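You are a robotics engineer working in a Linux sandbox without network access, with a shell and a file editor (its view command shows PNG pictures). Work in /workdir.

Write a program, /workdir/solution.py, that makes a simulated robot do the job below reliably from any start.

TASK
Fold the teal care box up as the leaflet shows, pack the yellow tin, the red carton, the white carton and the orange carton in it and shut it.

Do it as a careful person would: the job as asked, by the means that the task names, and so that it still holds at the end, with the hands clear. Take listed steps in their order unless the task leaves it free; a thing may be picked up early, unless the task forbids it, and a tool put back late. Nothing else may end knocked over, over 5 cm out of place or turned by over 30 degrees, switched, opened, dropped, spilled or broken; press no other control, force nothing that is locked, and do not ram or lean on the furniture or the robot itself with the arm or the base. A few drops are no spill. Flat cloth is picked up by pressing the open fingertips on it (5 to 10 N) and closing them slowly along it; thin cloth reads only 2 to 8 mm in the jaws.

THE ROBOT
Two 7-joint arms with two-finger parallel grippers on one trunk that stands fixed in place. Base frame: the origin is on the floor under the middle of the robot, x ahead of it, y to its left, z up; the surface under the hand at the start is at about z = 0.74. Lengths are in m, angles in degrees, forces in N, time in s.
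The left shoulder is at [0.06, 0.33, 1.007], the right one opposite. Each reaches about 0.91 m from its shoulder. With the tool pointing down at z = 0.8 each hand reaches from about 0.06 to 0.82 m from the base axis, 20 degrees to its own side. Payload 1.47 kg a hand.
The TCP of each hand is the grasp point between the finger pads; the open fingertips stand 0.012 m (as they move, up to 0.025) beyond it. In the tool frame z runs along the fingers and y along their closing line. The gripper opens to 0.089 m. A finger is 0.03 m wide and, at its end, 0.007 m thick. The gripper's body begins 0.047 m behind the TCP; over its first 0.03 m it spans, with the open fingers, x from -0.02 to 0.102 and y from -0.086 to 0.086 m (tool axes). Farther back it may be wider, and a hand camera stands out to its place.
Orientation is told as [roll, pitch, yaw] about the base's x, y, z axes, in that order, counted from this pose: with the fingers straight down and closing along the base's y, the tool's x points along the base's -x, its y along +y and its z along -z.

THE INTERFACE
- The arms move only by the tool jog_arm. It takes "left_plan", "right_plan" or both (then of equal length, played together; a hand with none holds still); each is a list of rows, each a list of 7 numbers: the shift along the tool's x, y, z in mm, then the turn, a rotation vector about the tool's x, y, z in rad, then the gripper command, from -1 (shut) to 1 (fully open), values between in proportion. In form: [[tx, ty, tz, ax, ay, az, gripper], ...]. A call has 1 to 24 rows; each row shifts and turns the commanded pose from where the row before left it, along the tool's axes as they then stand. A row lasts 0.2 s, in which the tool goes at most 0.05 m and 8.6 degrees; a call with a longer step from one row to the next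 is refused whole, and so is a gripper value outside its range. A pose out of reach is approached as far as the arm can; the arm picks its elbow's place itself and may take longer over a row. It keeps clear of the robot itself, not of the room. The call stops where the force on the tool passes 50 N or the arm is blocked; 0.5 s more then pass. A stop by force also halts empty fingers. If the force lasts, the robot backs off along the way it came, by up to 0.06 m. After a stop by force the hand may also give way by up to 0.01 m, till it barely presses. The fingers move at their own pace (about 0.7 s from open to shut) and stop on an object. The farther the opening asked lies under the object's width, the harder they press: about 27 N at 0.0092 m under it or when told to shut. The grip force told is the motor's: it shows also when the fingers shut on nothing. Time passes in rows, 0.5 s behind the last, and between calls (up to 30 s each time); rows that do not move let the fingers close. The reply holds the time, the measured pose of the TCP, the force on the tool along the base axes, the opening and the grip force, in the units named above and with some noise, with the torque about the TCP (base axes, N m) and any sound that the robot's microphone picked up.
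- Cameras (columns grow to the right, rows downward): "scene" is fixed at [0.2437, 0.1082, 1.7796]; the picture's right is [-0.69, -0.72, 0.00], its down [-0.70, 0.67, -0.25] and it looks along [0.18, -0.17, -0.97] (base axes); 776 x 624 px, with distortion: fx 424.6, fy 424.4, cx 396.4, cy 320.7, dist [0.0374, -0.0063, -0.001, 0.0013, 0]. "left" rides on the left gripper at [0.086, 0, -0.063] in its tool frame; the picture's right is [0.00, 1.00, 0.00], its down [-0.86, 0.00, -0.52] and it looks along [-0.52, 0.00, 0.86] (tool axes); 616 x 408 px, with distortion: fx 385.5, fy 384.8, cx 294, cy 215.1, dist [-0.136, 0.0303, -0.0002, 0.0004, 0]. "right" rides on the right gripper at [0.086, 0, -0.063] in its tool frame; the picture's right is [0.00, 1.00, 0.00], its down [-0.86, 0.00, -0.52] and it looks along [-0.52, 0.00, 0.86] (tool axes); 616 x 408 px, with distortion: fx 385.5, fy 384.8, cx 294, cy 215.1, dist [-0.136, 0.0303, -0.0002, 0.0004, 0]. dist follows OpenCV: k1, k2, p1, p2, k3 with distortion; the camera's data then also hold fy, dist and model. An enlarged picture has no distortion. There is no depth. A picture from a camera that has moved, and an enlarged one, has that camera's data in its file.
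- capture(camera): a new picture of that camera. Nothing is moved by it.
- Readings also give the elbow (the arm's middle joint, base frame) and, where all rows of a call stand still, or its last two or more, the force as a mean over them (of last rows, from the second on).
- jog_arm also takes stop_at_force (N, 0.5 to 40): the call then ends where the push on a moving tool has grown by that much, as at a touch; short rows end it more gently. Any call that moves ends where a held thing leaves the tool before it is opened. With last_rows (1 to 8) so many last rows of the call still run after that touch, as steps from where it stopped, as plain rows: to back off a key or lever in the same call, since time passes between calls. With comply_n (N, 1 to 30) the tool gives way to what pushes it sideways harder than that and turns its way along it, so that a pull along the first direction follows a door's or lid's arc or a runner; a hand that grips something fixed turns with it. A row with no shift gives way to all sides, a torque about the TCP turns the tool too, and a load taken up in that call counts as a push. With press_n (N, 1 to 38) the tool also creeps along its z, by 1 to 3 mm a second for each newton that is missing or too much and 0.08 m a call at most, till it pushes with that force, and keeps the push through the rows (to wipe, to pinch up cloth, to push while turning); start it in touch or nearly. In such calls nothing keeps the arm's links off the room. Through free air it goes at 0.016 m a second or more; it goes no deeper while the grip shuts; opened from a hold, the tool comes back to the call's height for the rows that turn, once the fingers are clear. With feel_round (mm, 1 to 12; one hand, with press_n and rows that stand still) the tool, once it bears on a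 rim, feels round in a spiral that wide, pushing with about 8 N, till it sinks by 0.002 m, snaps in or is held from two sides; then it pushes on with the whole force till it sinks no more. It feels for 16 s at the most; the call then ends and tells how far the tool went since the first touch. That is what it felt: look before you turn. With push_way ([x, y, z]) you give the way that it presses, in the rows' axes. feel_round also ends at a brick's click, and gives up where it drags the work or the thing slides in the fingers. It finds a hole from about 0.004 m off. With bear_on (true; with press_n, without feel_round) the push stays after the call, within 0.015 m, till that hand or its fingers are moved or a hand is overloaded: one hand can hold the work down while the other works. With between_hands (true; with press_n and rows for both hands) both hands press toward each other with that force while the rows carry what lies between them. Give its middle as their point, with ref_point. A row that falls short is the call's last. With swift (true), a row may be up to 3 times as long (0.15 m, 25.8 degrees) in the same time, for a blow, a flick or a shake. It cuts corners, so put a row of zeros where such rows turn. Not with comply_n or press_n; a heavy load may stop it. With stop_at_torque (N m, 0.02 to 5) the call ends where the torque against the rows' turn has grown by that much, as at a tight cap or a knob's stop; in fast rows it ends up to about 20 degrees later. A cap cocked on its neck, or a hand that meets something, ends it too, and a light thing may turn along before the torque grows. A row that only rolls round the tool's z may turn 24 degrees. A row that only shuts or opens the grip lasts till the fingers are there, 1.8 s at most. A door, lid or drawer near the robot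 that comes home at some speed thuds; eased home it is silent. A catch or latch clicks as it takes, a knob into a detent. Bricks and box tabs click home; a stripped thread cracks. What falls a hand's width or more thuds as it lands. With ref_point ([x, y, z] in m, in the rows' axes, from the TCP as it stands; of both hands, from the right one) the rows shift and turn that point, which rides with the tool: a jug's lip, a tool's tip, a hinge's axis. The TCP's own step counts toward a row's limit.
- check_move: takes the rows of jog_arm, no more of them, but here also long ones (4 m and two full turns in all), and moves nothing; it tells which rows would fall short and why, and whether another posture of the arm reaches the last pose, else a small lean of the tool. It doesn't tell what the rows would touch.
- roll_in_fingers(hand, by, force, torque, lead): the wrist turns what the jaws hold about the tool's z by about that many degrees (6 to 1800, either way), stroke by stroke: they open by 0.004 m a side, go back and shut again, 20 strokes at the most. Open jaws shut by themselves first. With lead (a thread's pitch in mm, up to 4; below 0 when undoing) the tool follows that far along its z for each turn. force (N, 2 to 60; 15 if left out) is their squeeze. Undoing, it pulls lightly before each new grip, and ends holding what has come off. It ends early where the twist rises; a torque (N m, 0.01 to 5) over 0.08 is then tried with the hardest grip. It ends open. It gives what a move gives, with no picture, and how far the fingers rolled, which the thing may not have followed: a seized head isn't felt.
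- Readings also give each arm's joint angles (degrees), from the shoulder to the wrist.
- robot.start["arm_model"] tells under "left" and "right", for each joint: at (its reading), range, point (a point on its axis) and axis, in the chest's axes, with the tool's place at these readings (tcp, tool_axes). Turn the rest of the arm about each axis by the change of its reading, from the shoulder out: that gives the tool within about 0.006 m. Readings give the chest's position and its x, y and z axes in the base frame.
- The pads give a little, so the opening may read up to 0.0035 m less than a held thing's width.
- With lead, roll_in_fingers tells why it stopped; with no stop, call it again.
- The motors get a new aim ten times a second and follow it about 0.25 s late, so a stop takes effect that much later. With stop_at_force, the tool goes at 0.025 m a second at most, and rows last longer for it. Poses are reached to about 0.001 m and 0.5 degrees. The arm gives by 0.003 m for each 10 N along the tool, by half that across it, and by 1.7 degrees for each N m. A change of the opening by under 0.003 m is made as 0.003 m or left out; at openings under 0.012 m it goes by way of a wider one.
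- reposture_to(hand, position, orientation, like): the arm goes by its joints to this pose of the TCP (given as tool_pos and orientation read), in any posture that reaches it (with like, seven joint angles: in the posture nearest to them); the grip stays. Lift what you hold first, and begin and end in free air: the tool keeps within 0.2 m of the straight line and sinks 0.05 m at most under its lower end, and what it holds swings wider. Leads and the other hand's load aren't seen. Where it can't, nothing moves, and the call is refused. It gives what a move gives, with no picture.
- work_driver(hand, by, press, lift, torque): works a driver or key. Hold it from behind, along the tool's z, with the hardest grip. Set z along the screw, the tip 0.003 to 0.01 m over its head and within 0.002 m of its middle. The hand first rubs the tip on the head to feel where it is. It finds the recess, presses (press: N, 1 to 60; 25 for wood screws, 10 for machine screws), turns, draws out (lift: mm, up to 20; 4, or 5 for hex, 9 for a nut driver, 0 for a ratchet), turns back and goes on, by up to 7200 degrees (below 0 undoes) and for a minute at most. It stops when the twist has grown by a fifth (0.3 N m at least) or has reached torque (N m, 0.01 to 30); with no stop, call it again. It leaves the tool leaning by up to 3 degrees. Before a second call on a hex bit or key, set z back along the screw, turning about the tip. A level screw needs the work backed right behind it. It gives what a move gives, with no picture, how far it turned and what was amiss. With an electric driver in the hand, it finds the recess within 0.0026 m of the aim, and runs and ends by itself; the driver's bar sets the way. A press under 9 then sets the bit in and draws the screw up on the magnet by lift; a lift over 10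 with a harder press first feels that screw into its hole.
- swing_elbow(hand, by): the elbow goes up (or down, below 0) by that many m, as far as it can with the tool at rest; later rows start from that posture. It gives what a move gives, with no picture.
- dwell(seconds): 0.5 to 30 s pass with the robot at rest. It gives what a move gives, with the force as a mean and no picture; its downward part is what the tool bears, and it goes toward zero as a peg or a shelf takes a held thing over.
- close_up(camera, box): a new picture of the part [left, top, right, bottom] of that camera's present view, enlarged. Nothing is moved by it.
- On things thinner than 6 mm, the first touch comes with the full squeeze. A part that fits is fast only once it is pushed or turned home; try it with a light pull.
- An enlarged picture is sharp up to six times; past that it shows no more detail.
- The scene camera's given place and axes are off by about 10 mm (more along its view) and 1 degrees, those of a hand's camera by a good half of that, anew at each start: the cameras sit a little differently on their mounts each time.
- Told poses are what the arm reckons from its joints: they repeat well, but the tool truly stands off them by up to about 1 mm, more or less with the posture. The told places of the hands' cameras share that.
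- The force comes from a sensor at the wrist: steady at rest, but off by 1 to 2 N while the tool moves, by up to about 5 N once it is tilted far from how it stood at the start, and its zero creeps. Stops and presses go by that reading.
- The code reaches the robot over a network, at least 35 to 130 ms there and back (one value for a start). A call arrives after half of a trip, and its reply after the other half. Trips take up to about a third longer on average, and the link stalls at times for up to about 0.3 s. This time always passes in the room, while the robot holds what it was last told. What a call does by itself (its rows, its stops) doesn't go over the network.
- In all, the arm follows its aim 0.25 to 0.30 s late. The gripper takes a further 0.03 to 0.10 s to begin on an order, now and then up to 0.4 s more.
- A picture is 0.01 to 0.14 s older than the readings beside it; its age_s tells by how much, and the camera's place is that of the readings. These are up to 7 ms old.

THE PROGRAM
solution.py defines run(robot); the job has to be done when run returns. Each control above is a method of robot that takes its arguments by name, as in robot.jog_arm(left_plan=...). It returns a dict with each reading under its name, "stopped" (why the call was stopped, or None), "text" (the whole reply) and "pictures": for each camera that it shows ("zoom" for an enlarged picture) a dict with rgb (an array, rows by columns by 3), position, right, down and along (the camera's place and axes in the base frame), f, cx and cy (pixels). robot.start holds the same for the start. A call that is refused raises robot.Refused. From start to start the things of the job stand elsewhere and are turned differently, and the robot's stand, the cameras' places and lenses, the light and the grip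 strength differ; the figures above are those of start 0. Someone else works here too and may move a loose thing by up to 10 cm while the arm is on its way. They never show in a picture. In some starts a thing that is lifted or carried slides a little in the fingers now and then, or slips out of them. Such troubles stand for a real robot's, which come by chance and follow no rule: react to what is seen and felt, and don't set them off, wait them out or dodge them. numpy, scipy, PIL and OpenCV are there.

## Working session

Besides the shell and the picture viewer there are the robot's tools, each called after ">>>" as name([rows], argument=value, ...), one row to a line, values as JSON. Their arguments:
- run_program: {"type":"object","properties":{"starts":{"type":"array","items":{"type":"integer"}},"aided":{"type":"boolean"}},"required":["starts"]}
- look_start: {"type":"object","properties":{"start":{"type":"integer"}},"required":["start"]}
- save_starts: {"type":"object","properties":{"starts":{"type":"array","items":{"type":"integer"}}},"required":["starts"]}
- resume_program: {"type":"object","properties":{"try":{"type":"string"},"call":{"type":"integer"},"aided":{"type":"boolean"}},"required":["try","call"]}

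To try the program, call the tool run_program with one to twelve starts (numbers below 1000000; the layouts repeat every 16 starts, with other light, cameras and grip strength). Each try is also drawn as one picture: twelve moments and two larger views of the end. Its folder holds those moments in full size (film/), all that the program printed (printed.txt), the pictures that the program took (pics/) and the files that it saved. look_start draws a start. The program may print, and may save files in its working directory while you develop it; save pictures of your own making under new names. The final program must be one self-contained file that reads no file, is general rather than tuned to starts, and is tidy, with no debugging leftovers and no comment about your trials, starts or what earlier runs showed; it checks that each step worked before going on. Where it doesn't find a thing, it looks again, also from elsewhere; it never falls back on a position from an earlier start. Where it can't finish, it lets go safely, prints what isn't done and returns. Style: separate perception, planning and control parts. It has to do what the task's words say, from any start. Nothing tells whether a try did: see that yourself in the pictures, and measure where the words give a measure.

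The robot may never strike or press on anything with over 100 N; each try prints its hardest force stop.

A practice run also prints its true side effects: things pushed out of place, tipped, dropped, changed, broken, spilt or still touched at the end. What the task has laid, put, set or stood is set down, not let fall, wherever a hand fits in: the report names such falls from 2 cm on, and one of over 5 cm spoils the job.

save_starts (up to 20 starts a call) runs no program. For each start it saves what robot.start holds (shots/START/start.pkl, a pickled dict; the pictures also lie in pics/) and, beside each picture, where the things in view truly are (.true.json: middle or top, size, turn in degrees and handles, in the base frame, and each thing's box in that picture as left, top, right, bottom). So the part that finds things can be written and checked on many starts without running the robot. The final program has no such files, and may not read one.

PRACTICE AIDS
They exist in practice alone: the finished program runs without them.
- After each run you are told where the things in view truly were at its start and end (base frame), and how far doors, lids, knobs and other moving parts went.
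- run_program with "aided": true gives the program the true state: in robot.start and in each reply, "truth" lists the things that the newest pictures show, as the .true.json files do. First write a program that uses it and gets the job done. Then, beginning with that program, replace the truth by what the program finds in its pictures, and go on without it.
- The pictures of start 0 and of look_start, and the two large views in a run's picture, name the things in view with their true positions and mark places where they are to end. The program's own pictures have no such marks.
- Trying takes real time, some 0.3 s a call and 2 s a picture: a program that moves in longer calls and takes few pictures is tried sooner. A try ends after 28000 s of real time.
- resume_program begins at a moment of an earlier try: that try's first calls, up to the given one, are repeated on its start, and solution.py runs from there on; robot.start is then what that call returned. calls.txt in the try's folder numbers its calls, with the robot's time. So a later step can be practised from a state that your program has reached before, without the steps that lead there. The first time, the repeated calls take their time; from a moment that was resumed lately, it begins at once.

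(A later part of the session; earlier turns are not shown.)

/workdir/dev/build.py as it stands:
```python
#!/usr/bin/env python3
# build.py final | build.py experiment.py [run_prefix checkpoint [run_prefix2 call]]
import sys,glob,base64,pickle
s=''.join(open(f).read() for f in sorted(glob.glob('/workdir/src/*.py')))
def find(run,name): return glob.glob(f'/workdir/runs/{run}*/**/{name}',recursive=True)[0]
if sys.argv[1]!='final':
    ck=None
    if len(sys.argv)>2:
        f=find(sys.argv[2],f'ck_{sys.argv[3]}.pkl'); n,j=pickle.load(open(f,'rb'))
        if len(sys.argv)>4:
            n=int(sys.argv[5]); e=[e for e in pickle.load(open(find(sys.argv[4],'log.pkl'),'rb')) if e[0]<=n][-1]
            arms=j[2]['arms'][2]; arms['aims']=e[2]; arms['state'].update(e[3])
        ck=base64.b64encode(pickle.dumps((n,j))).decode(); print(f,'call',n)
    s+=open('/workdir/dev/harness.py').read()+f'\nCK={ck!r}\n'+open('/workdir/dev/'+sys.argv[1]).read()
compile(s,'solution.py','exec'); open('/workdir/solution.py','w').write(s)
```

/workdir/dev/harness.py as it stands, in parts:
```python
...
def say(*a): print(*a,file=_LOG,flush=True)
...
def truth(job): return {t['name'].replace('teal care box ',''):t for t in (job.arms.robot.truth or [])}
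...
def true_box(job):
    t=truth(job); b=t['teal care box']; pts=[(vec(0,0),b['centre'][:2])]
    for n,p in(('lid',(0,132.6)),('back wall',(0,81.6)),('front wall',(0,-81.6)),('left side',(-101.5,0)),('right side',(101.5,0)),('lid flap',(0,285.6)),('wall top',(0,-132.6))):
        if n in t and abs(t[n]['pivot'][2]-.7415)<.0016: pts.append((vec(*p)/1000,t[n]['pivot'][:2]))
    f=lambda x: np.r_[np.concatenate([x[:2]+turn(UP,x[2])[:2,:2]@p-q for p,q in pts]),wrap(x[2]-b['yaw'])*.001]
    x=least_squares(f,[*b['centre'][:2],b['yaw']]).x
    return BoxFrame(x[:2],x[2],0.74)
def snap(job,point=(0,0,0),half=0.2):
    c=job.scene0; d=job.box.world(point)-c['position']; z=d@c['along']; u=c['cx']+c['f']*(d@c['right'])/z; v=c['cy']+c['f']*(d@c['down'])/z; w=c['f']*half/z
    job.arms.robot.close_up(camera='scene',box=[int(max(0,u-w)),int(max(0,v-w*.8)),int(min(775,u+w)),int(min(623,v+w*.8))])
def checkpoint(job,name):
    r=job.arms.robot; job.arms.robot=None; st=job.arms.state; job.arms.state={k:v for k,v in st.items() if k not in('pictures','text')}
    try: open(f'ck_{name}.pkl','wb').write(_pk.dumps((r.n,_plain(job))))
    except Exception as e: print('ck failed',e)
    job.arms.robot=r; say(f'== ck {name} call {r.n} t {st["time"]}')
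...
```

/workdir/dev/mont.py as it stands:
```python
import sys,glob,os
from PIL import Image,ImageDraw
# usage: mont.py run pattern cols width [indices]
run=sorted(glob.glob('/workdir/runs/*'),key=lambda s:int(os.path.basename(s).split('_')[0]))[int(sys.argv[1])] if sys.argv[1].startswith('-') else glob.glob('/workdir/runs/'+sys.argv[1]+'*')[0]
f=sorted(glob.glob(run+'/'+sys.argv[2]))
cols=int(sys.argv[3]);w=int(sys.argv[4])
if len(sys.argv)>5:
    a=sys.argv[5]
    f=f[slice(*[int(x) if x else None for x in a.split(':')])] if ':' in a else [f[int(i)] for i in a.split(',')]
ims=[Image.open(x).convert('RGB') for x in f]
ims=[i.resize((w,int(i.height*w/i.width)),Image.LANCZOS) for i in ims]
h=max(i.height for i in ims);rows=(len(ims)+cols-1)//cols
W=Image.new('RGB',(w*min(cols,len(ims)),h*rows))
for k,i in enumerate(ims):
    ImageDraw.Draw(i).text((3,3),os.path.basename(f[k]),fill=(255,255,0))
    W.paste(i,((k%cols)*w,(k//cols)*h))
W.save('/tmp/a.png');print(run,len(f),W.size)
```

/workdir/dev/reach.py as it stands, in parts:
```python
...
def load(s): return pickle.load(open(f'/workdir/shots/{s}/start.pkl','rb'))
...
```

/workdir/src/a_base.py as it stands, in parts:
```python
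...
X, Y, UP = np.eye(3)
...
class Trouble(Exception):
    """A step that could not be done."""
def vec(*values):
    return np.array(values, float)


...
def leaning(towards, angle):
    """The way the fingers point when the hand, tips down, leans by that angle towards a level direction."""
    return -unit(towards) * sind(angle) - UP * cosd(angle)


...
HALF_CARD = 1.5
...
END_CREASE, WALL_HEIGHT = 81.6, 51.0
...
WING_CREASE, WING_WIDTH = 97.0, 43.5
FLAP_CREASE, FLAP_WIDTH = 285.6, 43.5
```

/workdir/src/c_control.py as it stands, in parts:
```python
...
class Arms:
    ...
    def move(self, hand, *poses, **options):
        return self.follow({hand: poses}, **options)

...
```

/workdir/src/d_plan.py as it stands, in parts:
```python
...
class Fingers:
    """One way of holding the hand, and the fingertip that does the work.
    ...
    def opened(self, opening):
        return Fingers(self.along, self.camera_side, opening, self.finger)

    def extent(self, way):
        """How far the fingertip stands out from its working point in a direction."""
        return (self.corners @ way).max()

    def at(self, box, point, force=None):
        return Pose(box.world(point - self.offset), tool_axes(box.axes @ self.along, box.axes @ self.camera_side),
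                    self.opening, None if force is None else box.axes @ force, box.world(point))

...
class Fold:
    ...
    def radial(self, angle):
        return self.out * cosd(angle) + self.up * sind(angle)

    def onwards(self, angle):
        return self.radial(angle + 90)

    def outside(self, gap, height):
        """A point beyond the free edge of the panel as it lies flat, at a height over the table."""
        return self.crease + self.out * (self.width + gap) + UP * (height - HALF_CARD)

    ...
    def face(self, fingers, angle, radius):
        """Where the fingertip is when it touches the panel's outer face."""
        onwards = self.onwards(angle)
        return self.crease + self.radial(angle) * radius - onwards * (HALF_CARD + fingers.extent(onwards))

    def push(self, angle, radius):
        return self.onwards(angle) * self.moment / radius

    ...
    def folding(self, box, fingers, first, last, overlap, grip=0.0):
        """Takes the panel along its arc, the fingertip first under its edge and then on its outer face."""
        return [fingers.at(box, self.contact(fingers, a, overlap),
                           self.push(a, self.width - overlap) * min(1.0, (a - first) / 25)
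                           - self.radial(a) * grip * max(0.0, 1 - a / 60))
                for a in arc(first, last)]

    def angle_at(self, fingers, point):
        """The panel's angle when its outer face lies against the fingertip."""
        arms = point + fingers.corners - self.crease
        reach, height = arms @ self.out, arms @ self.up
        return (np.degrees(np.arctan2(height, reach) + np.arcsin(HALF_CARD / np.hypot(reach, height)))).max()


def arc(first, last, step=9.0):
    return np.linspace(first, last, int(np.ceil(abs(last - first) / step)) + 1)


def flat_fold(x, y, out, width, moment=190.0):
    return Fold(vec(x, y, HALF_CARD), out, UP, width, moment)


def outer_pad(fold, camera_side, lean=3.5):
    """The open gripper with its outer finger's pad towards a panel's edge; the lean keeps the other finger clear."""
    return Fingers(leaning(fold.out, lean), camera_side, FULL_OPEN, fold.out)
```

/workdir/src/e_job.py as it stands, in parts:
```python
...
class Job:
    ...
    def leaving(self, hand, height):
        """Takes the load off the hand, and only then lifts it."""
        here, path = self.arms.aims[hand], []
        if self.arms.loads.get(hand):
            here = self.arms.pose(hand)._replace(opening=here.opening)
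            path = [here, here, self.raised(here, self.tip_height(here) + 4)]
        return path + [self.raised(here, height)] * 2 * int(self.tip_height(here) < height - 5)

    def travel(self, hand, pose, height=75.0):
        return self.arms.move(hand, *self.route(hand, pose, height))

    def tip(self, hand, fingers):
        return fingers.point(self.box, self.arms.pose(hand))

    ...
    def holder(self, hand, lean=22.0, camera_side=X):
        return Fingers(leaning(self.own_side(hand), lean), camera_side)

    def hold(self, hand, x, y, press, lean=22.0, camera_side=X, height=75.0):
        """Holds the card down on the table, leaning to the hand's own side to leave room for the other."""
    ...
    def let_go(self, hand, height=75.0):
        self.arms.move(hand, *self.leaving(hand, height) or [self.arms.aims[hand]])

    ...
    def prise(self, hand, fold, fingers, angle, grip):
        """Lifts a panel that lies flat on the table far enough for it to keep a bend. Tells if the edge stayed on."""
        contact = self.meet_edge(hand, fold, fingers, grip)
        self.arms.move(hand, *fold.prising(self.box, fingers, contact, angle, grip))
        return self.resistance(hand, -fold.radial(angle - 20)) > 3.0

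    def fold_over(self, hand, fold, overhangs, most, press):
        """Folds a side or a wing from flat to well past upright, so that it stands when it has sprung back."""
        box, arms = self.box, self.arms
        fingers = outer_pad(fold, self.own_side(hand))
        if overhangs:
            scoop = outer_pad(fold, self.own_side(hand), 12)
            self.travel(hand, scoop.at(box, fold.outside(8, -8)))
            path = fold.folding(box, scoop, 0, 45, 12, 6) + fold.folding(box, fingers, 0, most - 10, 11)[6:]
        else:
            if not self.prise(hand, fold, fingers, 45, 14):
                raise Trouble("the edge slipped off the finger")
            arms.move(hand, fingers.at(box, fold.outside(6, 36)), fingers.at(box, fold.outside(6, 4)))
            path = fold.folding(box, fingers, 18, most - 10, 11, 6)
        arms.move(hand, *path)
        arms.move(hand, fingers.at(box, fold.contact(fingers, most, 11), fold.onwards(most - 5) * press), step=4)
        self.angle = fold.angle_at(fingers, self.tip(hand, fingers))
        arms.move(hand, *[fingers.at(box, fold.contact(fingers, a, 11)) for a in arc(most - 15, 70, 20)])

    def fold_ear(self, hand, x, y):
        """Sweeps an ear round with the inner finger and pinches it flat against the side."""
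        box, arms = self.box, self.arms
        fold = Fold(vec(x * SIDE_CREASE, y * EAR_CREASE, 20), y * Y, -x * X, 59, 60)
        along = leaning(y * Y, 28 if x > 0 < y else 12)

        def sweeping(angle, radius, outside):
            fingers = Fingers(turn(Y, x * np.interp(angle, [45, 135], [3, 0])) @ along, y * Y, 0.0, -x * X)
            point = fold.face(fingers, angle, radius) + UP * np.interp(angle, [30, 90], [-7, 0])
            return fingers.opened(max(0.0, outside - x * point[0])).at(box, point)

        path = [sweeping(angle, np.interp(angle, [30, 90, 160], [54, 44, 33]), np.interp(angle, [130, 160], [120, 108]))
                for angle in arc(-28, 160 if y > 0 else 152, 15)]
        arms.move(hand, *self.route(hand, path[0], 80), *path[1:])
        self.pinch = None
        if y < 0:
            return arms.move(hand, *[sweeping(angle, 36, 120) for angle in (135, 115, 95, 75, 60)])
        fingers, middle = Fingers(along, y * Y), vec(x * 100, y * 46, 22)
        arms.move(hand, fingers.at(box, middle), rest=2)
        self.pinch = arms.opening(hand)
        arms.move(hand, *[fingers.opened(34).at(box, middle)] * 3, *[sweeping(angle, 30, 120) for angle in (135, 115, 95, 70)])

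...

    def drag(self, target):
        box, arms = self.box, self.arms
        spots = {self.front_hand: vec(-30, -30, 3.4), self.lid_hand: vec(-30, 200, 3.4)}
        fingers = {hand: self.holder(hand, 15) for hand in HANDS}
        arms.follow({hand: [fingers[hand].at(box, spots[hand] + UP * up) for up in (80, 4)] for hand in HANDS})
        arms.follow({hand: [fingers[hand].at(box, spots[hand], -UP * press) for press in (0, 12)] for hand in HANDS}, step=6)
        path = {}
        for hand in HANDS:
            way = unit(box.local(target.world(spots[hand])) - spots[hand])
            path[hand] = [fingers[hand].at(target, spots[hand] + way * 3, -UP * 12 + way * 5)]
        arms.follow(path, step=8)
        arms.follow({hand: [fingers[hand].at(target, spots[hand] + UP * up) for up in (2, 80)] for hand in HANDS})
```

View /workdir/start0/pics/000_scene.png

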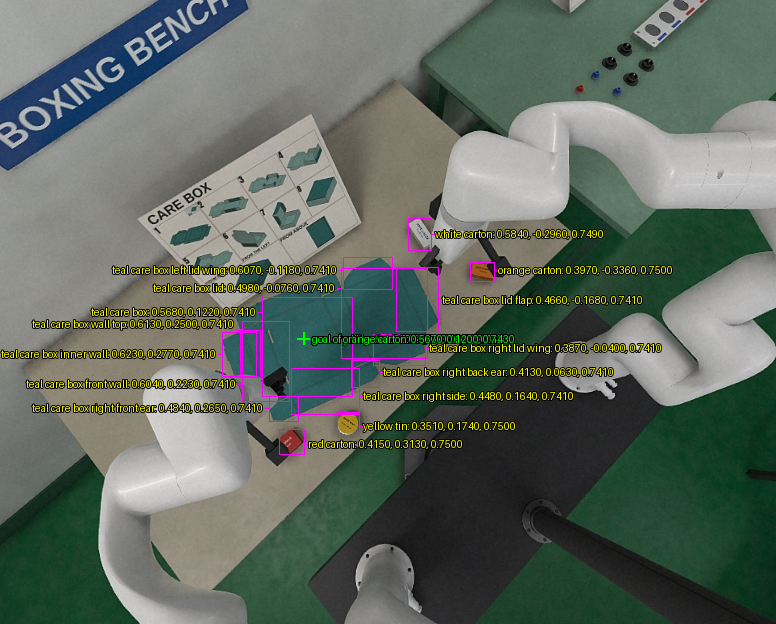

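```bash
cd /workdir; dev/l 1 3; echo; dev/l 1 1; ls runs/038*/film
```

```text
/workdir/runs/038_start3
39 102s hold |L [-0.9 54.6 12.7] F[0.8 0.2 0.4] w0 | lbe=90 lfe=90 ls=75 rbe=91 rfe=92 rs=75 d[0 0] 0
40 104s hold |L [-0.8 54.9 8.7] F[-0.9 2.1 29.8] w0 |
41 108s meet_edge<prise |F [0.5 -151.0 6.8] F[0.3 -0.0 0.2] w89 |
42 110s meet_edge<prise |F [-0.1 -151.5 2.5] F[-0.7 0.0 3.3] w89 |
43 111s meet_edge<prise |F [-0.2 -143.7 2.5] F[-1.4 -9.9 3.9] w89 |
44 113s prise<crease_roll |F [-0.4 -118.4 47.5] F[-0.5 -9.4 7.6] w89 | iw=33 wt=27 d[0 1] 0
45 114s crease_roll |F [0.4 -153.0 12.9] F[0.3 -0.0 -0.1] w89 | iw=11 wt=8
46 117s crease_roll |F [0.1 -115.2 41.2] F[-0.2 -4.9 2.2] w87 | fw=5 iw=33 wt=27
47 118s crease_roll |F [0.2 -102.0 40.3] F[-0.1 -4.5 2.3] w70 | fw=10 iw=39 wt=41
48 120s crease_roll |F [0.1 -93.3 34.0] F[1.3 -3.8 1.4] w52 | fw=7 iw=36 wt=79
49 121s crease_roll |F [-0.3 -78.0 13.8] F[0.4 -3.0 2.9] w50 | fw=1 iw=33 wt=124
50 122s crease_roll |F [0.2 -130.2 64.5] F[0.1 0.3 0.4] w89 | iw=18 wt=62
== ck creased call 50 t 122.4
51 124s raise_front |F [0.3 -114.5 25.6] F[-0.3 0.0 -0.2] w89 |
52 126s raise_front |F [0.2 -95.5 24.2] F[0.3 -3.3 3.7] w89 |
53 127s raise_front |F [-0.1 -88.6 47.0] F[-1.2 -8.1 -0.1] w89 | fw=26
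54 129s raise_front |F [0.1 -52.8 64.5] F[-0.7 -4.2 0.6] w89 | fw=77 lfe=92 wt=60 d[1 1] 0
== ck front call 54 t 128.7
55 130s steer<roll_inner |F [-0.3 -55.3 65.1] F[1.0 -3.0 -0.8] w76 | fw=84 iw=16 lfe=99 rfe=100 wt=54
56 131s steer<roll_inner |F [-0.6 -65.2 57.9] F[-0.2 -1.6 0.0] w50 | ls=77 rs=76
57 132s steer<roll_inner |F [0.8 -62.9 55.8] F[-1.6 -0.3 3.0] w50 | fw=87 iw=20 lfe=104 ls=79 rfe=105 rs=78 wt=58
58 133s steer<roll_inner |F [1.3 -63.4 49.0] F[1.2 0.6 5.0] w46 | fw=85 iw=27 lfe=108 ls=85 rfe=109 rs=85 wt=68
59 135s steer<roll_inner |F [1.4 -62.1 44.3] F[-0.5 1.7 11.5] w43 | fw=90 lfe=113 ls=91 rfe=115 rs=92 wt=75
60 136s steer<roll_inner |F [1.4 -62.1 43.6] F[-7.4 7.0 28.7] w40 | iw=49 rfe=114 wt=60
61 137s steer<roll_inner |F [1.5 -65.4 39.0] F[-13.9 6.6 37.5] w34 | fw=91 iw=95 lfe=104 rfe=105 wt=30
62 139s roll_inner |F [1.7 -67.0 37.1] F[-10.0 8.6 27.8] w33 | iw=104 lfe=101 rfe=101 wt=27
63 140s roll_inner |F [2.0 -68.2 33.4] F[-5.0 10.0 18.5] w30 | iw=109 lfe=99 rfe=99
64 142s roll_inner! |F [-0.9 -78.5 21.1] F[0.2 -1.7 0.3] w9 | lfe=90 ls=88 rfe=90 rs=88 wt=70 d[1 0] 0
   ! ['stopped in row 2 (right hand): the held thing left the tool; the commanded pose is now the measured one']
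65 144s roll_inner |L [0.5 54.7 9.2] F[0.7 0.6 30.7] w0 | d[1 1] 0
66 145s roll_inner |F [-0.7 -78.3 21.0] F[-1.6 1.8 0.3] w9 |
67 146s roll_inner |F [-0.6 -78.1 21.0] F[-1.5 1.9 0.1] w10 |
68 148s roll_inner |F [0.3 -76.9 21.6] F[0.4 -0.4 0.0] w36 | fw=90 iw=99 wt=80
69 150s roll_inner |F [-0.3 -75.9 65.4] F[-0.0 -0.4 0.2] w0 |
   ! ['heard: click, click']
70 152s roll_inner |F [-0.1 -75.6 53.5] F[-0.2 0.3 20.8] w0 | iw=94 wt=85
71 153s roll_inner |F [-1.1 -75.8 74.0] F[-0.0 -0.3 0.2] w0 |
pinch 10.1 clicks 2
== ck seated call 71 t 153.3

/workdir/runs/040_start3
37 94s hold |L [-0.2 55.0 13.1] F[0.9 0.4 -0.1] w0 | lbe=90 lfe=66 ls=75 rbe=94 rfe=64 rs=74 d[0 0] 0
38 96s hold |L [-0.0 54.9 9.1] F[0.0 2.1 29.2] w0 |
39 101s meet_edge<prise |F [0.3 -151.1 7.2] F[-0.0 -0.1 0.3] w89 |
40 102s meet_edge<prise |F [-0.4 -151.2 2.3] F[-0.8 -0.2 3.5] w89 |
41 103s meet_edge<prise |F [-0.2 -144.1 2.6] F[-1.5 -9.5 2.8] w89 |
42 106s prise<crease_roll |F [-0.1 -118.2 48.6] F[-0.8 -8.8 7.3] w89 | iw=24 wt=36
43 107s crease_roll |F [0.1 -152.9 13.3] F[0.1 -0.0 0.2] w89 | iw=6 wt=12
44 111s crease_roll |F [0.1 -77.5 14.8] F[0.3 -3.7 3.0] w52 | iw=18 lfe=89 rfe=89 wt=135
45 112s crease_roll |F [0.8 -131.8 65.5] F[0.3 -0.0 0.1] w89 | iw=9 lfe=66 rfe=64 wt=67
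== ck creased call 45 t 112.2
46 114s raise_front |F [-0.0 -114.2 25.6] F[0.0 0.2 -0.1] w89 |
47 115s raise_front |F [0.4 -95.2 24.6] F[0.1 -3.0 3.2] w89 |
48 118s raise_front |F [0.5 -53.8 65.9] F[0.3 -4.7 1.1] w89 | fw=76 lfe=90 ls=68 rfe=91 rs=68 wt=57 d[1 1] 0
== ck front call 48 t 117.9
49 119s steer<roll_inner |F [-0.0 -63.2 77.2] F[0.1 -4.4 -0.7] w86 | fw=82 iw=7 lfe=97 rfe=97 wt=53
50 120s steer<roll_inner |F [-0.3 -70.7 62.5] F[-0.5 -3.0 1.1] w48 | fw=87 lfe=98 ls=71 rfe=98 rs=71 wt=46
51 122s steer<roll_inner |F [-0.3 -66.7 55.4] F[-0.8 -2.3 1.2] w48 | lfe=103 ls=74 rfe=104 rs=74 wt=57
52 123s steer<roll_inner |F [0.5 -64.0 51.1] F[-1.3 -1.1 3.5] w52 | fw=88 iw=10 lfe=109 ls=78 rfe=109 rs=78 wt=64
53 124s steer<roll_inner |F [0.8 -62.5 45.9] F[-0.9 0.7 6.8] w50 | iw=13 lfe=112 ls=83 rfe=113 rs=83 wt=72
54 125s steer<roll_inner |F [0.0 -64.1 34.8] F[-0.6 0.2 7.0] w47 | fw=86 iw=16 lfe=92 ls=90 rfe=101 rs=92 wt=90
55 126s steer<roll_inner |F [0.4 -64.4 35.0] F[-6.6 0.1 17.1] w41 | iw=32 lfe=89 ls=88 rfe=98 wt=83
56 128s steer<roll_inner! |F [-0.6 -69.0 18.4] F[0.7 -0.1 0.9] w28 | fw=89 iw=52 ls=90 rfe=90 rs=90 wt=97 d[0 1] 0
   ! ['stopped in row 2 (right hand): the held thing left the tool; the commanded pose is now the measured one']
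57 129s steer<roll_inner |L [0.6 55.3 8.9] F[-2.6 2.8 32.5] w0 |
58 130s steer<roll_inner |F [-0.5 -69.4 18.1] F[-0.7 1.6 4.0] w28 |
59 131s steer<roll_inner |F [-0.3 -73.4 18.0] F[-2.2 5.2 3.8] w24 | iw=62 d[1 0] 0
60 132s roll_inner |F [-0.5 -73.1 20.1] F[1.5 7.9 -3.4] w21 | iw=64 wt=96 d[1 0] 0 tilt1
61 135s roll_inner |F [-0.5 -75.6 22.2] F[-0.0 3.2 0.4] w37 | iw=52 d[1 0] 0
62 136s roll_inner |F [0.3 -79.2 66.7] F[-1.7 -2.4 2.8] w8 | fw=44 iw=32 lfe=73 ls=76 rfe=73 rs=76 wt=68
63 139s roll_inner |F [0.1 -79.6 64.6] F[-12.8 -4.1 41.9] w8 | fw=43 iw=37 wt=66
64 139s roll_inner |F [0.4 -79.0 74.7] F[0.1 -2.0 0.8] w6 | fw=49 iw=26 lfe=75 ls=75 rfe=74 wt=62
pinch 21.3 clicks 0
== ck seated call 64 t 139.4
00_98s.png
01_104s.png
02_104s.png
03_111s.png
04_117s.png
05_124s.png
06_124s.png
07_131s.png
08_139s.png
09_146s.png
10_146s.png
11_153s.png
```

```bash
cd /workdir; ls pics | head; python3 - <<'E'
import json
d=json.load(open('/workdir/shots/3/pics/000_scene.true.json')) if True else None
for t in d if isinstance(d,list) else d.get('things',d): print(t)
E
```

```text
{'name': 'teal care box', 'centre': [0.612, -0.19, 0.741], 'size': [0.203, 0.163, 0.003], 'yaw': 3.0, 'tilt': 0, 'foot_top_z': [0.74, 0.743], 'box': [382, 286, 498, 423]}
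{'name': 'yellow tin', 'centre': [0.72, 0.224, 0.75], 'size': [0.052, 0.052, 0.02], 'yaw': 55.0, 'tilt': 0, 'foot_top_z': [0.74, 0.76], 'box': [205, 219, 238, 251]}
{'name': 'teal care box inside', 'top': [0.612, -0.188, 0.743], 'size': [0.176, 0.126], 'yaw': 3.0}
{'name': 'red carton', 'centre': [0.524, 0.265, 0.75], 'size': [0.07, 0.042, 0.02], 'yaw': 102.0, 'tilt': 0, 'foot_top_z': [0.74, 0.76], 'box': [141, 325, 188, 352]}
{'name': 'white carton', 'centre': [0.505, -0.397, 0.749], 'size': [0.08, 0.036, 0.018], 'yaw': 117.0, 'tilt': 0, 'foot_top_z': [0.74, 0.758], 'box': [522, 430, 569, 462]}
{'name': 'orange carton', 'centre': [0.712, -0.453, 0.75], 'size': [0.06, 0.034, 0.02], 'yaw': 111.0, 'tilt': 0, 'foot_top_z': [0.74, 0.76], 'box': [585, 321, 627, 346]}
{'name': 'teal care box left front ear', 'centre': [0.49, -0.304, 0.741], 'handles': [[0.502, -0.326, 0.741]], 'moves': 'turns', 'axis': [-1.0, -0.05, 0.0], 'pivot': [0.488, -0.274, 0.741], 'now': -0.0, 'shut_open': [90.0, 0.0], 'box': [471, 424, 511, 456]}
{'name': 'teal care box inner wall', 'centre': [0.62, -0.354, 0.741], 'handles': [[0.621, -0.372, 0.741]], 'moves': 'turns', 'axis': [-1.0, -0.05, 0.0], 'pivot': [0.619, -0.329, 0.741], 'now': -0.0, 'shut_open': [90.0, 0.0], 'box': [513, 313, 559, 431]}
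{'name': 'teal care box wall top', 'centre': [0.619, -0.326, 0.741], 'moves': 'turns', 'axis': [-1.0, -0.05, 0.0], 'pivot': [0.618, -0.323, 0.741], 'now': -0.0, 'shut_open': [90.0, 0.0], 'box': [509, 312, 531, 427]}
{'name': 'teal care box front wall', 'centre': [0.617, -0.297, 0.741], 'moves': 'turns', 'axis': [-1.0, -0.05, 0.0], 'pivot': [0.616, -0.272, 0.741], 'now': -0.0, 'shut_open': [90.0, 0.0], 'box': [478, 304, 528, 429]}
{'name': 'teal care box left lid wing', 'centre': [0.485, 0.017, 0.741], 'handles': [[0.469, 0.028, 0.741]], 'moves': 'turns', 'axis': [-0.05, 1.0, 0.0], 'pivot': [0.505, 0.014, 0.741], 'now': 0.0, 'shut_open': [90.0, 0.0], 'box': [267, 377, 349, 414]}
{'name': 'teal care box lid flap', 'centre': [0.597, 0.116, 0.741], 'handles': [[0.597, 0.13, 0.741]], 'moves': 'turns', 'axis': [1.0, 0.05, 0.0], 'pivot': [0.598, 0.095, 0.741], 'now': 0.0, 'shut_open': [90.0, 0.0], 'box': [240, 269, 288, 373]}
{'name': 'teal care box left side', 'centre': [0.485, -0.196, 0.741], 'moves': 'turns', 'axis': [-0.05, 1.0, 0.0], 'pivot': [0.511, -0.195, 0.741], 'now': 0.0, 'shut_open': [90.0, 0.0], 'box': [377, 403, 476, 452]}
{'name': 'teal care box lid', 'centre': [0.602, 0.019, 0.741], 'moves': 'turns', 'axis': [1.0, 0.05, 0.0], 'pivot': [0.606, -0.058, 0.741], 'now': 0.0, 'shut_open': [90.0, 0.0], 'box': [262, 266, 375, 395]}
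{'name': 'teal care box left back ear', 'centre': [0.48, -0.09, 0.741], 'handles': [[0.489, -0.067, 0.741]], 'moves': 'turns', 'axis': [1.0, 0.05, 0.0], 'pivot': [0.481, -0.118, 0.741], 'now': 0.0, 'shut_open': [90.0, 0.0], 'box': [344, 399, 383, 433]}
{'name': 'teal care box right front ear', 'centre': [0.744, -0.291, 0.741], 'handles': [[0.741, -0.314, 0.741]], 'moves': 'turns', 'axis': [-1.0, -0.05, 0.0], 'pivot': [0.743, -0.262, 0.741], 'now': -0.0, 'shut_open': [90.0, 0.0], 'box': [496, 277, 535, 309]}
```

```bash
cd /workdir; ls runs/*/pics -d; ls runs/001*/pics runs/002*/pics 2>/dev/null | head -30; python3 dev/mont.py 038 'film/*.png' 2 776 10,11
```

```text
runs/002_start3/pics
runs/003_start3/pics
runs/004_start3/pics
runs/005_start3/pics
runs/006_start3/pics
runs/010_start3/pics
runs/011_start3/pics
runs/012_start3/pics
runs/013_start3/pics
runs/014_start3/pics
runs/015_start3/pics
runs/017_start3/pics
runs/018_start3/pics
runs/019_start3/pics
runs/020_start3/pics
runs/021_start3/pics
runs/022_start3/pics
runs/023_start3/pics
runs/024_start3/pics
runs/025_start3/pics
runs/036_start3/pics
runs/002_start3/pics:
000_left.json
000_left.png
000_right.json
000_right.png
000_scene.json
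000_scene.png
001_zoom.json
001_zoom.png
002_zoom.json
002_zoom.png
003_zoom.json
003_zoom.png
004_zoom.json
004_zoom.png
005_zoom.json
005_zoom.png
006_zoom.json
006_zoom.png
/workdir/runs/038_start3 2 (1552, 485)
```

View /tmp/a.png

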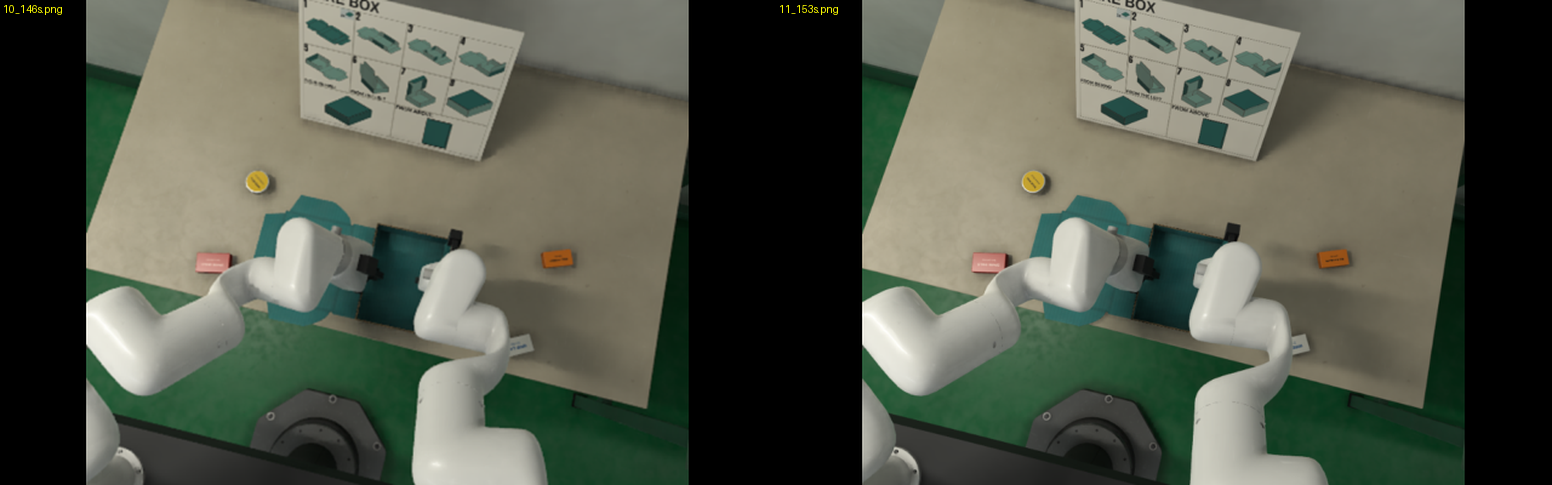

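```bash
cd /workdir; python3 dev/mont.py 002 'pics/*zoom.png' 3 520
```

```text
/workdir/runs/002_start3 6 (1560, 840)
```

View /tmp/a.png

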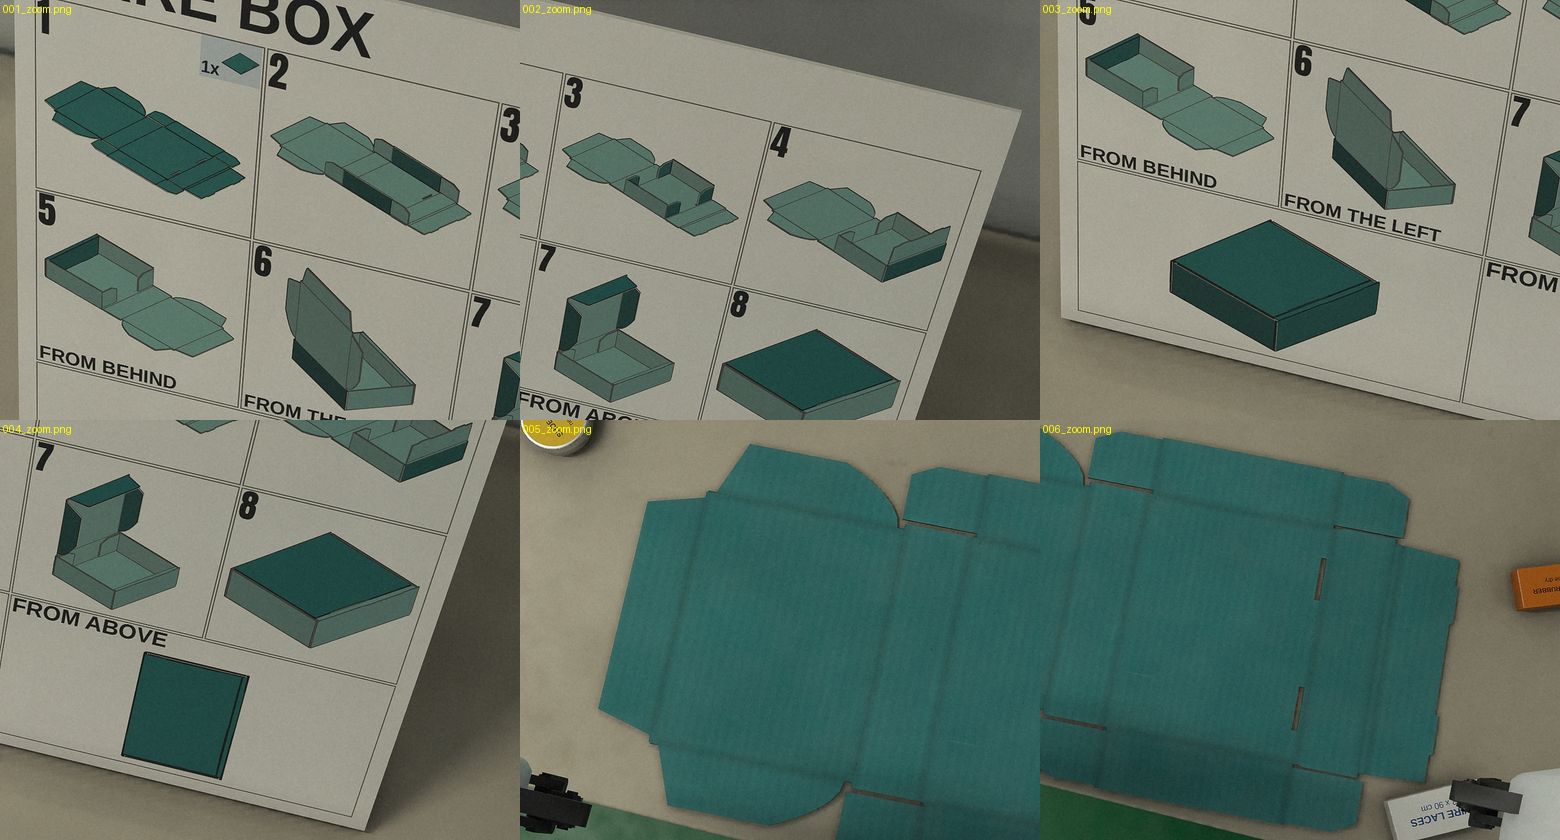

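```bash
cd /workdir
cat > dev/x10.py <<'E'
def raise_back(job):
    box, arms, hand = job.box, job.arms, job.front_hand
    job.hold(job.lid_hand, 0, 120, 28, 32, Y, 30)
    tray = flat_fold(0, END_CREASE, -Y, 2 * END_CREASE + HALF_CARD)
    fingers = Fingers(leaning(-Y, 45), X)
    def pushing(angle, gap=0.0, force=0.0):
        way = tray.radial(angle)
        return fingers.at(box, tray.crease + way * (tray.width + gap + fingers.extent(-way)) + tray.onwards(angle) * 36, -way * force if force else None)
    job.travel(hand, pushing(0, 10))
    arms.move(hand, pushing(0), pushing(0, 0, 7), step=6)
    arms.move(hand, *[pushing(a, 0, 7) for a in arc(0, 40, 5)])
    arms.move(hand, *[pushing(a, 0, 7) for a in arc(45, 88, 5)])
    arms.move(hand, *[pushing(a, 0, 4) for a in arc(85, 60, 5)], pushing(45, 3), pushing(40, 20))
    arms.move(hand, fingers.at(box, vec(0,-110,190)))
def experiment(job):
    a=job.arms; job.box=B=true_box(job); F,L=job.front_hand,job.lid_hand
    raise_back(job); snap(job)
    job.let_go(L,40)
    a.move(L,job.holder(L,20,Y).at(B,vec(0,300,120)))
    say({k:(v['centre'],v.get('pivot')) for k,v in truth(job).items() if k in('lid','lid flap','back wall')})
    checkpoint(job,'tilted')
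    fg=job.holder(F,25,X)
    a.move(F,fg.at(B,vec(0,100,190)),fg.at(B,vec(0,175,60)))
    job.hold(F,0,175,30,25,X,30)
    checkpoint(job,'pinned')
    for x in (1,-1):
        job.fold_over(L,flat_fold(x*WING_CREASE,225,x*X,WING_WIDTH,170),x<0,160,14); say(job.angle)
    checkpoint(job,'wings'); snap(job,(0,150,0))
E
python3 dev/build.py x10.py 038 seated
```

```text
/workdir/runs/038_start3/ck_seated.pkl call 71
```

>>> resume_program(try="038_start3", call=71, aided=true)

```text
start 3: the program ran to its end; ended at 206 s after 27 calls; force stops 0; side effects: care box lid is still touched; picture: runs/041_start3/film.png
truly, at the start (base frame, m): teal care box middle [0.612, -0.19, 0.741], turned 3.0 degrees; yellow tin middle [0.72, 0.224, 0.75], turned 55.0 degrees; teal care box inside top [0.612, -0.188, 0.743], turned 3.0 degrees; red carton middle [0.524, 0.265, 0.75], turned 102.0 degrees; white carton middle [0.505, -0.397, 0.749], turned 117.0 degrees; orange carton middle [0.712, -0.453, 0.75], turned 111.0 degrees; teal care box left front ear middle [0.49, -0.304, 0.741], turned to -0.0 degrees (shut 90.0, open 0.0); teal care box inner wall middle [0.62, -0.354, 0.741], turned to -0.0 degrees (shut 90.0, open 0.0); teal care box wall top middle [0.619, -0.326, 0.741], turned to -0.0 degrees (shut 90.0, open 0.0); teal care box front wall middle [0.617, -0.297, 0.741], turned to -0.0 degrees (shut 90.0, open 0.0); teal care box left lid wing middle [0.485, 0.017, 0.741], turned to 0.0 degrees (shut 90.0, open 0.0); teal care box lid flap middle [0.597, 0.116, 0.741], turned to 0.0 degrees (shut 90.0, open 0.0); teal care box left side middle [0.485, -0.196, 0.741], turned to 0.0 degrees (shut 90.0, open 0.0); teal care box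 lid middle [0.602, 0.019, 0.741], turned to 0.0 degrees (shut 90.0, open 0.0); teal care box left back ear middle [0.48, -0.09, 0.741], turned to 0.0 degrees (shut 90.0, open 0.0); teal care box right front ear middle [0.744, -0.291, 0.741], turned to -0.0 degrees (shut 90.0, open 0.0)
truly, at the end (base frame, m): teal care box middle [0.584, -0.129, 0.781], turned 1.0 degrees; yellow tin middle [0.72, 0.224, 0.75], turned 55.0 degrees; teal care box inside top [0.584, -0.127, 0.782], turned 1.0 degrees; red carton middle [0.524, 0.265, 0.75], turned 102.0 degrees; white carton middle [0.505, -0.397, 0.749], turned 117.0 degrees; orange carton middle [0.712, -0.453, 0.75], turned 111.0 degrees; teal care box left lid wing middle [0.479, 0.07, 0.761], turned to 81.4 degrees (shut 90.0, open 0.0); teal care box lid middle [0.579, 0.07, 0.741], turned to 0.1 degrees (shut 90.0, open 0.0); teal care box back wall middle [0.582, -0.032, 0.741], turned to 29.1 degrees (shut 90.0, open 0.0); teal care box left back ear middle [0.509, -0.049, 0.765], turned to 88.4 degrees (shut 90.0, open 0.0); teal care box right back ear middle [0.655, -0.046, 0.766], turned to 89.3 degrees (shut 90.0, open 0.0); teal care box right lid wing middle [0.68, 0.075, 0.761], turned to 77.0 degrees (shut 90.0, open 0.0); teal care box lid flap middle [0.576, 0.167, 0.742], turned to 0.2 degrees (shut 90.0, open 0.0); teal care box left side middle [0.482, -0.119, 0.804], turned to 89.0 degrees (shut 90.0, open 0.0); teal care box right side middle [0.686, -0.114, 0.804], turned to 89.0 degrees (shut 90.0, open 0.0); teal care box inner wall middle [0.585, -0.181, 0.841], turned to 93.5 degrees (shut 90.0, open 0.0)
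truly, parts that move: teal care box left front ear turns from 90 (shut) to 0 (open) degrees: -0 at the start, -0 to 113.4 on the way, 89.6 at the end; teal care box inner wall turns from 90 (shut) to 0 (open) degrees: -0 at the start, -0 to 109.7 on the way, 93.5 at the end; teal care box wall top turns from 90 (shut) to 0 (open) degrees: -0 at the start, -0 to 124.4 on the way, 85.6 at the end; teal care box front wall turns from 90 (shut) to 0 (open) degrees: -0 at the start, -0.1 to 91 on the way, 89.4 at the end; teal care box left lid wing turns from 90 (shut) to 0 (open) degrees: 0 at the start, 0 to 159.6 on the way, 81.4 at the end; teal care box lid flap turns from 90 (shut) to 0 (open) degrees: 0 at the start, 0 to 0.2 on the way, 0.2 at the end; teal care box left side turns from 90 (shut) to 0 (open) degrees: 0 at the start, 0 to 92 on the way, 89 at the end; teal care box lid turns from 90 (shut) to 0 (open) degrees: 0 at the start, -0.3 to 1.1 on the way, 0.1 at the end
```

```bash
cd /workdir; dev/l
```

```text
/workdir/runs/041_start3
72 156s hold |L [0.6 120.2 12.7] F[0.8 0.1 0.0] w0 | fw=90 iw=94 lbe=90 lfe=90 rbe=91 rfe=90 wt=86 d[0 0] 0
73 158s hold |L [0.9 119.6 9.5] F[0.2 1.4 29.6] w0 | d[0 -1] 0
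74 160s  |F [0.7 -94.9 38.0] F[0.1 -0.0 0.1] w0 |
75 161s  |F [-0.1 -85.8 37.8] F[-1.5 -9.3 2.0] w0 | lfe=91 rfe=91
76 163s  |F [-0.3 -19.8 134.9] F[0.6 -5.2 4.8] w0 | bw=41 d[0 19] 0 tilt41
77 166s  |F [-0.5 113.0 169.3] F[1.3 -0.4 5.9] w0 | bw=89 ls=89 rs=89 d[0 80] 0 tilt89
78 169s  |F [-1.1 -35.9 147.4] F[-0.0 -0.2 -0.2] w0 | bw=29 lbe=88 lfe=90 rbe=89 rfe=90 d[0 10] 0 tilt29
79 170s  |F [-0.0 -108.3 189.9] F[-0.1 -0.3 -0.1] w0 |
81 172s let_go |L [1.8 120.0 38.6] F[0.7 -0.0 -0.3] w0 |
82 174s  |L [-0.5 300.6 118.0] F[0.0 0.6 0.1] w0 |
{'lid flap': ([0.577, 0.167, 0.742], [0.578, 0.146, 0.741]), 'lid': ([0.579, 0.07, 0.742], [0.581, -0.007, 0.742])}
== ck tilted call 82 t 173.8
83 177s  |F [-0.1 175.8 60.2] F[-0.0 -0.1 -0.2] w0 |
84 178s hold |F [-0.5 176.1 7.8] F[0.1 -0.2 -0.1] w0 |
85 180s hold |F [-0.6 176.2 2.7] F[0.0 0.0 28.4] w0 |
== ck pinned call 85 t 180.1
86 183s meet_edge<prise |L [102.7 225.5 6.5] F[0.7 0.2 0.1] w88 |
87 184s meet_edge<prise |L [103.3 225.3 2.2] F[0.9 0.2 4.5] w89 |
88 185s meet_edge<prise |L [95.5 223.9 2.7] F[7.8 1.7 6.5] w89 |
89 187s prise<fold_over |L [83.5 224.0 31.0] F[13.4 0.7 5.7] w89 | rw=42
90 189s fold_over |L [102.3 225.1 6.1] F[0.5 0.5 0.4] w88 | rw=16
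91 193s fold_over |L [30.2 224.4 27.9] F[10.1 -0.5 9.4] w89 | rw=134
92 194s fold_over |L [26.3 226.4 20.4] F[13.6 1.5 16.0] w89 | rw=152
93 196s fold_over |L [68.8 225.8 32.9] F[0.4 0.4 -0.2] w88 | rw=77
150.9583621644685
94 198s fold_over |L [-104.6 225.1 0.9] F[0.4 0.6 0.6] w88 |
95 203s fold_over |L [-25.3 225.0 24.2] F[-8.5 3.0 9.9] w89 | lw=146
96 204s fold_over |L [-21.8 224.7 18.6] F[-11.6 3.8 15.8] w89 | lw=160
97 206s fold_over |L [-67.3 225.1 33.0] F[0.4 0.8 0.2] w88 | lw=82
157.22446663013125
== ck wings call 97 t 205.5
```

```bash
cd /workdir
python3 - <<'E'
import re
p='/workdir/src/e_job.py'; s=open(p).read()
a=s.index("    def fold_over("); b=s.index("    def fold_ear(")
s=s[:a]+'''    def fold_over(self, hand, fold, camera_side, most, overhangs=False):
        """Folds a panel from flat to well past upright, so that it stands when it has sprung back."""
        box, arms = self.box, self.arms
        pad = outer_pad(fold, camera_side)
        if overhangs:
            scoop = outer_pad(fold, camera_side, 12)
            self.travel(hand, scoop.at(box, fold.outside(8, -8)))
            path = fold.folding(box, scoop, 0, 90, 12, 6)
        else:
            if not self.prise(hand, fold, pad, 45, 14):
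                raise Trouble("the edge slipped off the finger")
            path = [pad.at(box, fold.outside(6, 36)), pad.at(box, fold.outside(6, 4)), *fold.folding(box, pad, 18, 90, 11, 6)]
        arms.move(hand, *path)
        fingers, radius = Fingers(leaning(fold.out, 4), camera_side), fold.width - 10
        clear = fold.crease + fold.out * fold.width + UP * (fold.width + 8)
        arms.move(hand, pad.at(box, clear - UP * 14), pad.at(box, clear), *[pad.opened(0).at(box, clear)] * 3,
                  fingers.at(box, clear + fold.out * 4 - UP * 36),
                  *[fingers.at(box, fold.face(fingers, angle, radius), fold.push(angle, radius))
                    for angle in arc(90, most - 8, 12)])
        arms.move(hand, fingers.at(box, fold.face(fingers, most, radius), fold.push(most, radius) * 2), step=4)
        self.angle = fold.angle_at(fingers, self.tip(hand, fingers))
        arms.move(hand, *[fingers.at(box, fold.face(fingers, angle, radius)) for angle in arc(most - 15, 70, 22)])

'''+s[b:]
a=s.index("    def drag(")
s=s[:a]+'''    def raise_back(self):
        """Folds the back wall up by tipping the tray against it while the lid is held flat."""
        box, arms, hand = self.box, self.arms, self.front_hand
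        self.hold(self.lid_hand, 0, 215, 28, 22, Y)
        tray, fingers = flat_fold(0, END_CREASE, -Y, 2 * END_CREASE + HALF_CARD), Fingers(leaning(-Y, 45), X)

        def pushing(angle, gap, force=0.0):
            way = tray.radial(angle)
            point = tray.crease + way * (tray.width + gap + fingers.extent(-way)) + tray.onwards(angle) * 36
            return fingers.at(box, point, -way * force if force else None)

        self.travel(hand, pushing(0, 10))
        arms.move(hand, pushing(0, 0), pushing(0, 0, 8), step=6)
        arms.move(hand, *[pushing(angle, 0, 8) for angle in arc(0, 88, 6)])
        arms.move(hand, *[pushing(angle, 0, 4) for angle in arc(82, 45, 8)], pushing(35, 2), pushing(35, 20),
                  fingers.at(box, vec(0, -70, 190)), self.holder(hand, 28).at(box, vec(0, 70, 180)),
                  self.holder(hand, 28).at(box, vec(0, 145, 60)))
        self.hold(hand, 0, 158, 30, 28, X, 0)

    def lower_tray(self):
        box, arms, hand = self.box, self.arms, self.front_hand
        self.hold(self.lid_hand, 0, 225, 15, 15, X)
        fingers = self.holder(hand, 10)
        tray = flat_fold(0, END_CREASE, -Y, 2 * END_CREASE)
        path = [fingers.at(box, tray.crease + tray.radial(angle) * 100 + tray.onwards(angle) * 5) for angle in arc(50, 0)]
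        arms.move(hand, *self.leaving(hand, 100), *path)
        self.let_go(self.lid_hand, 150)

'''+s[a:]
open(p,'w').write(s)
E
cat > dev/x10.py <<'E'
def experiment(job):
    a=job.arms; job.box=B=true_box(job); F,L=job.front_hand,job.lid_hand
    job.raise_back()
    checkpoint(job,'pinned')
    for x in (1,-1):
        job.fold_over(L,flat_fold(x*WING_CREASE,212,x*X,WING_WIDTH,170),Y,174,x<0); say(job.angle)
    job.fold_over(L,flat_fold(0,FLAP_CREASE,Y,FLAP_WIDTH,200),X,177); say(job.angle)
    checkpoint(job,'wings'); snap(job,(0,150,0))
    job.lower_tray()
    job.box=B=true_box(job); checkpoint(job,'lowered'); snap(job,(0,100,0))
E
python3 dev/build.py x10.py 038 seated
```

```text
/workdir/runs/038_start3/ck_seated.pkl call 71
```

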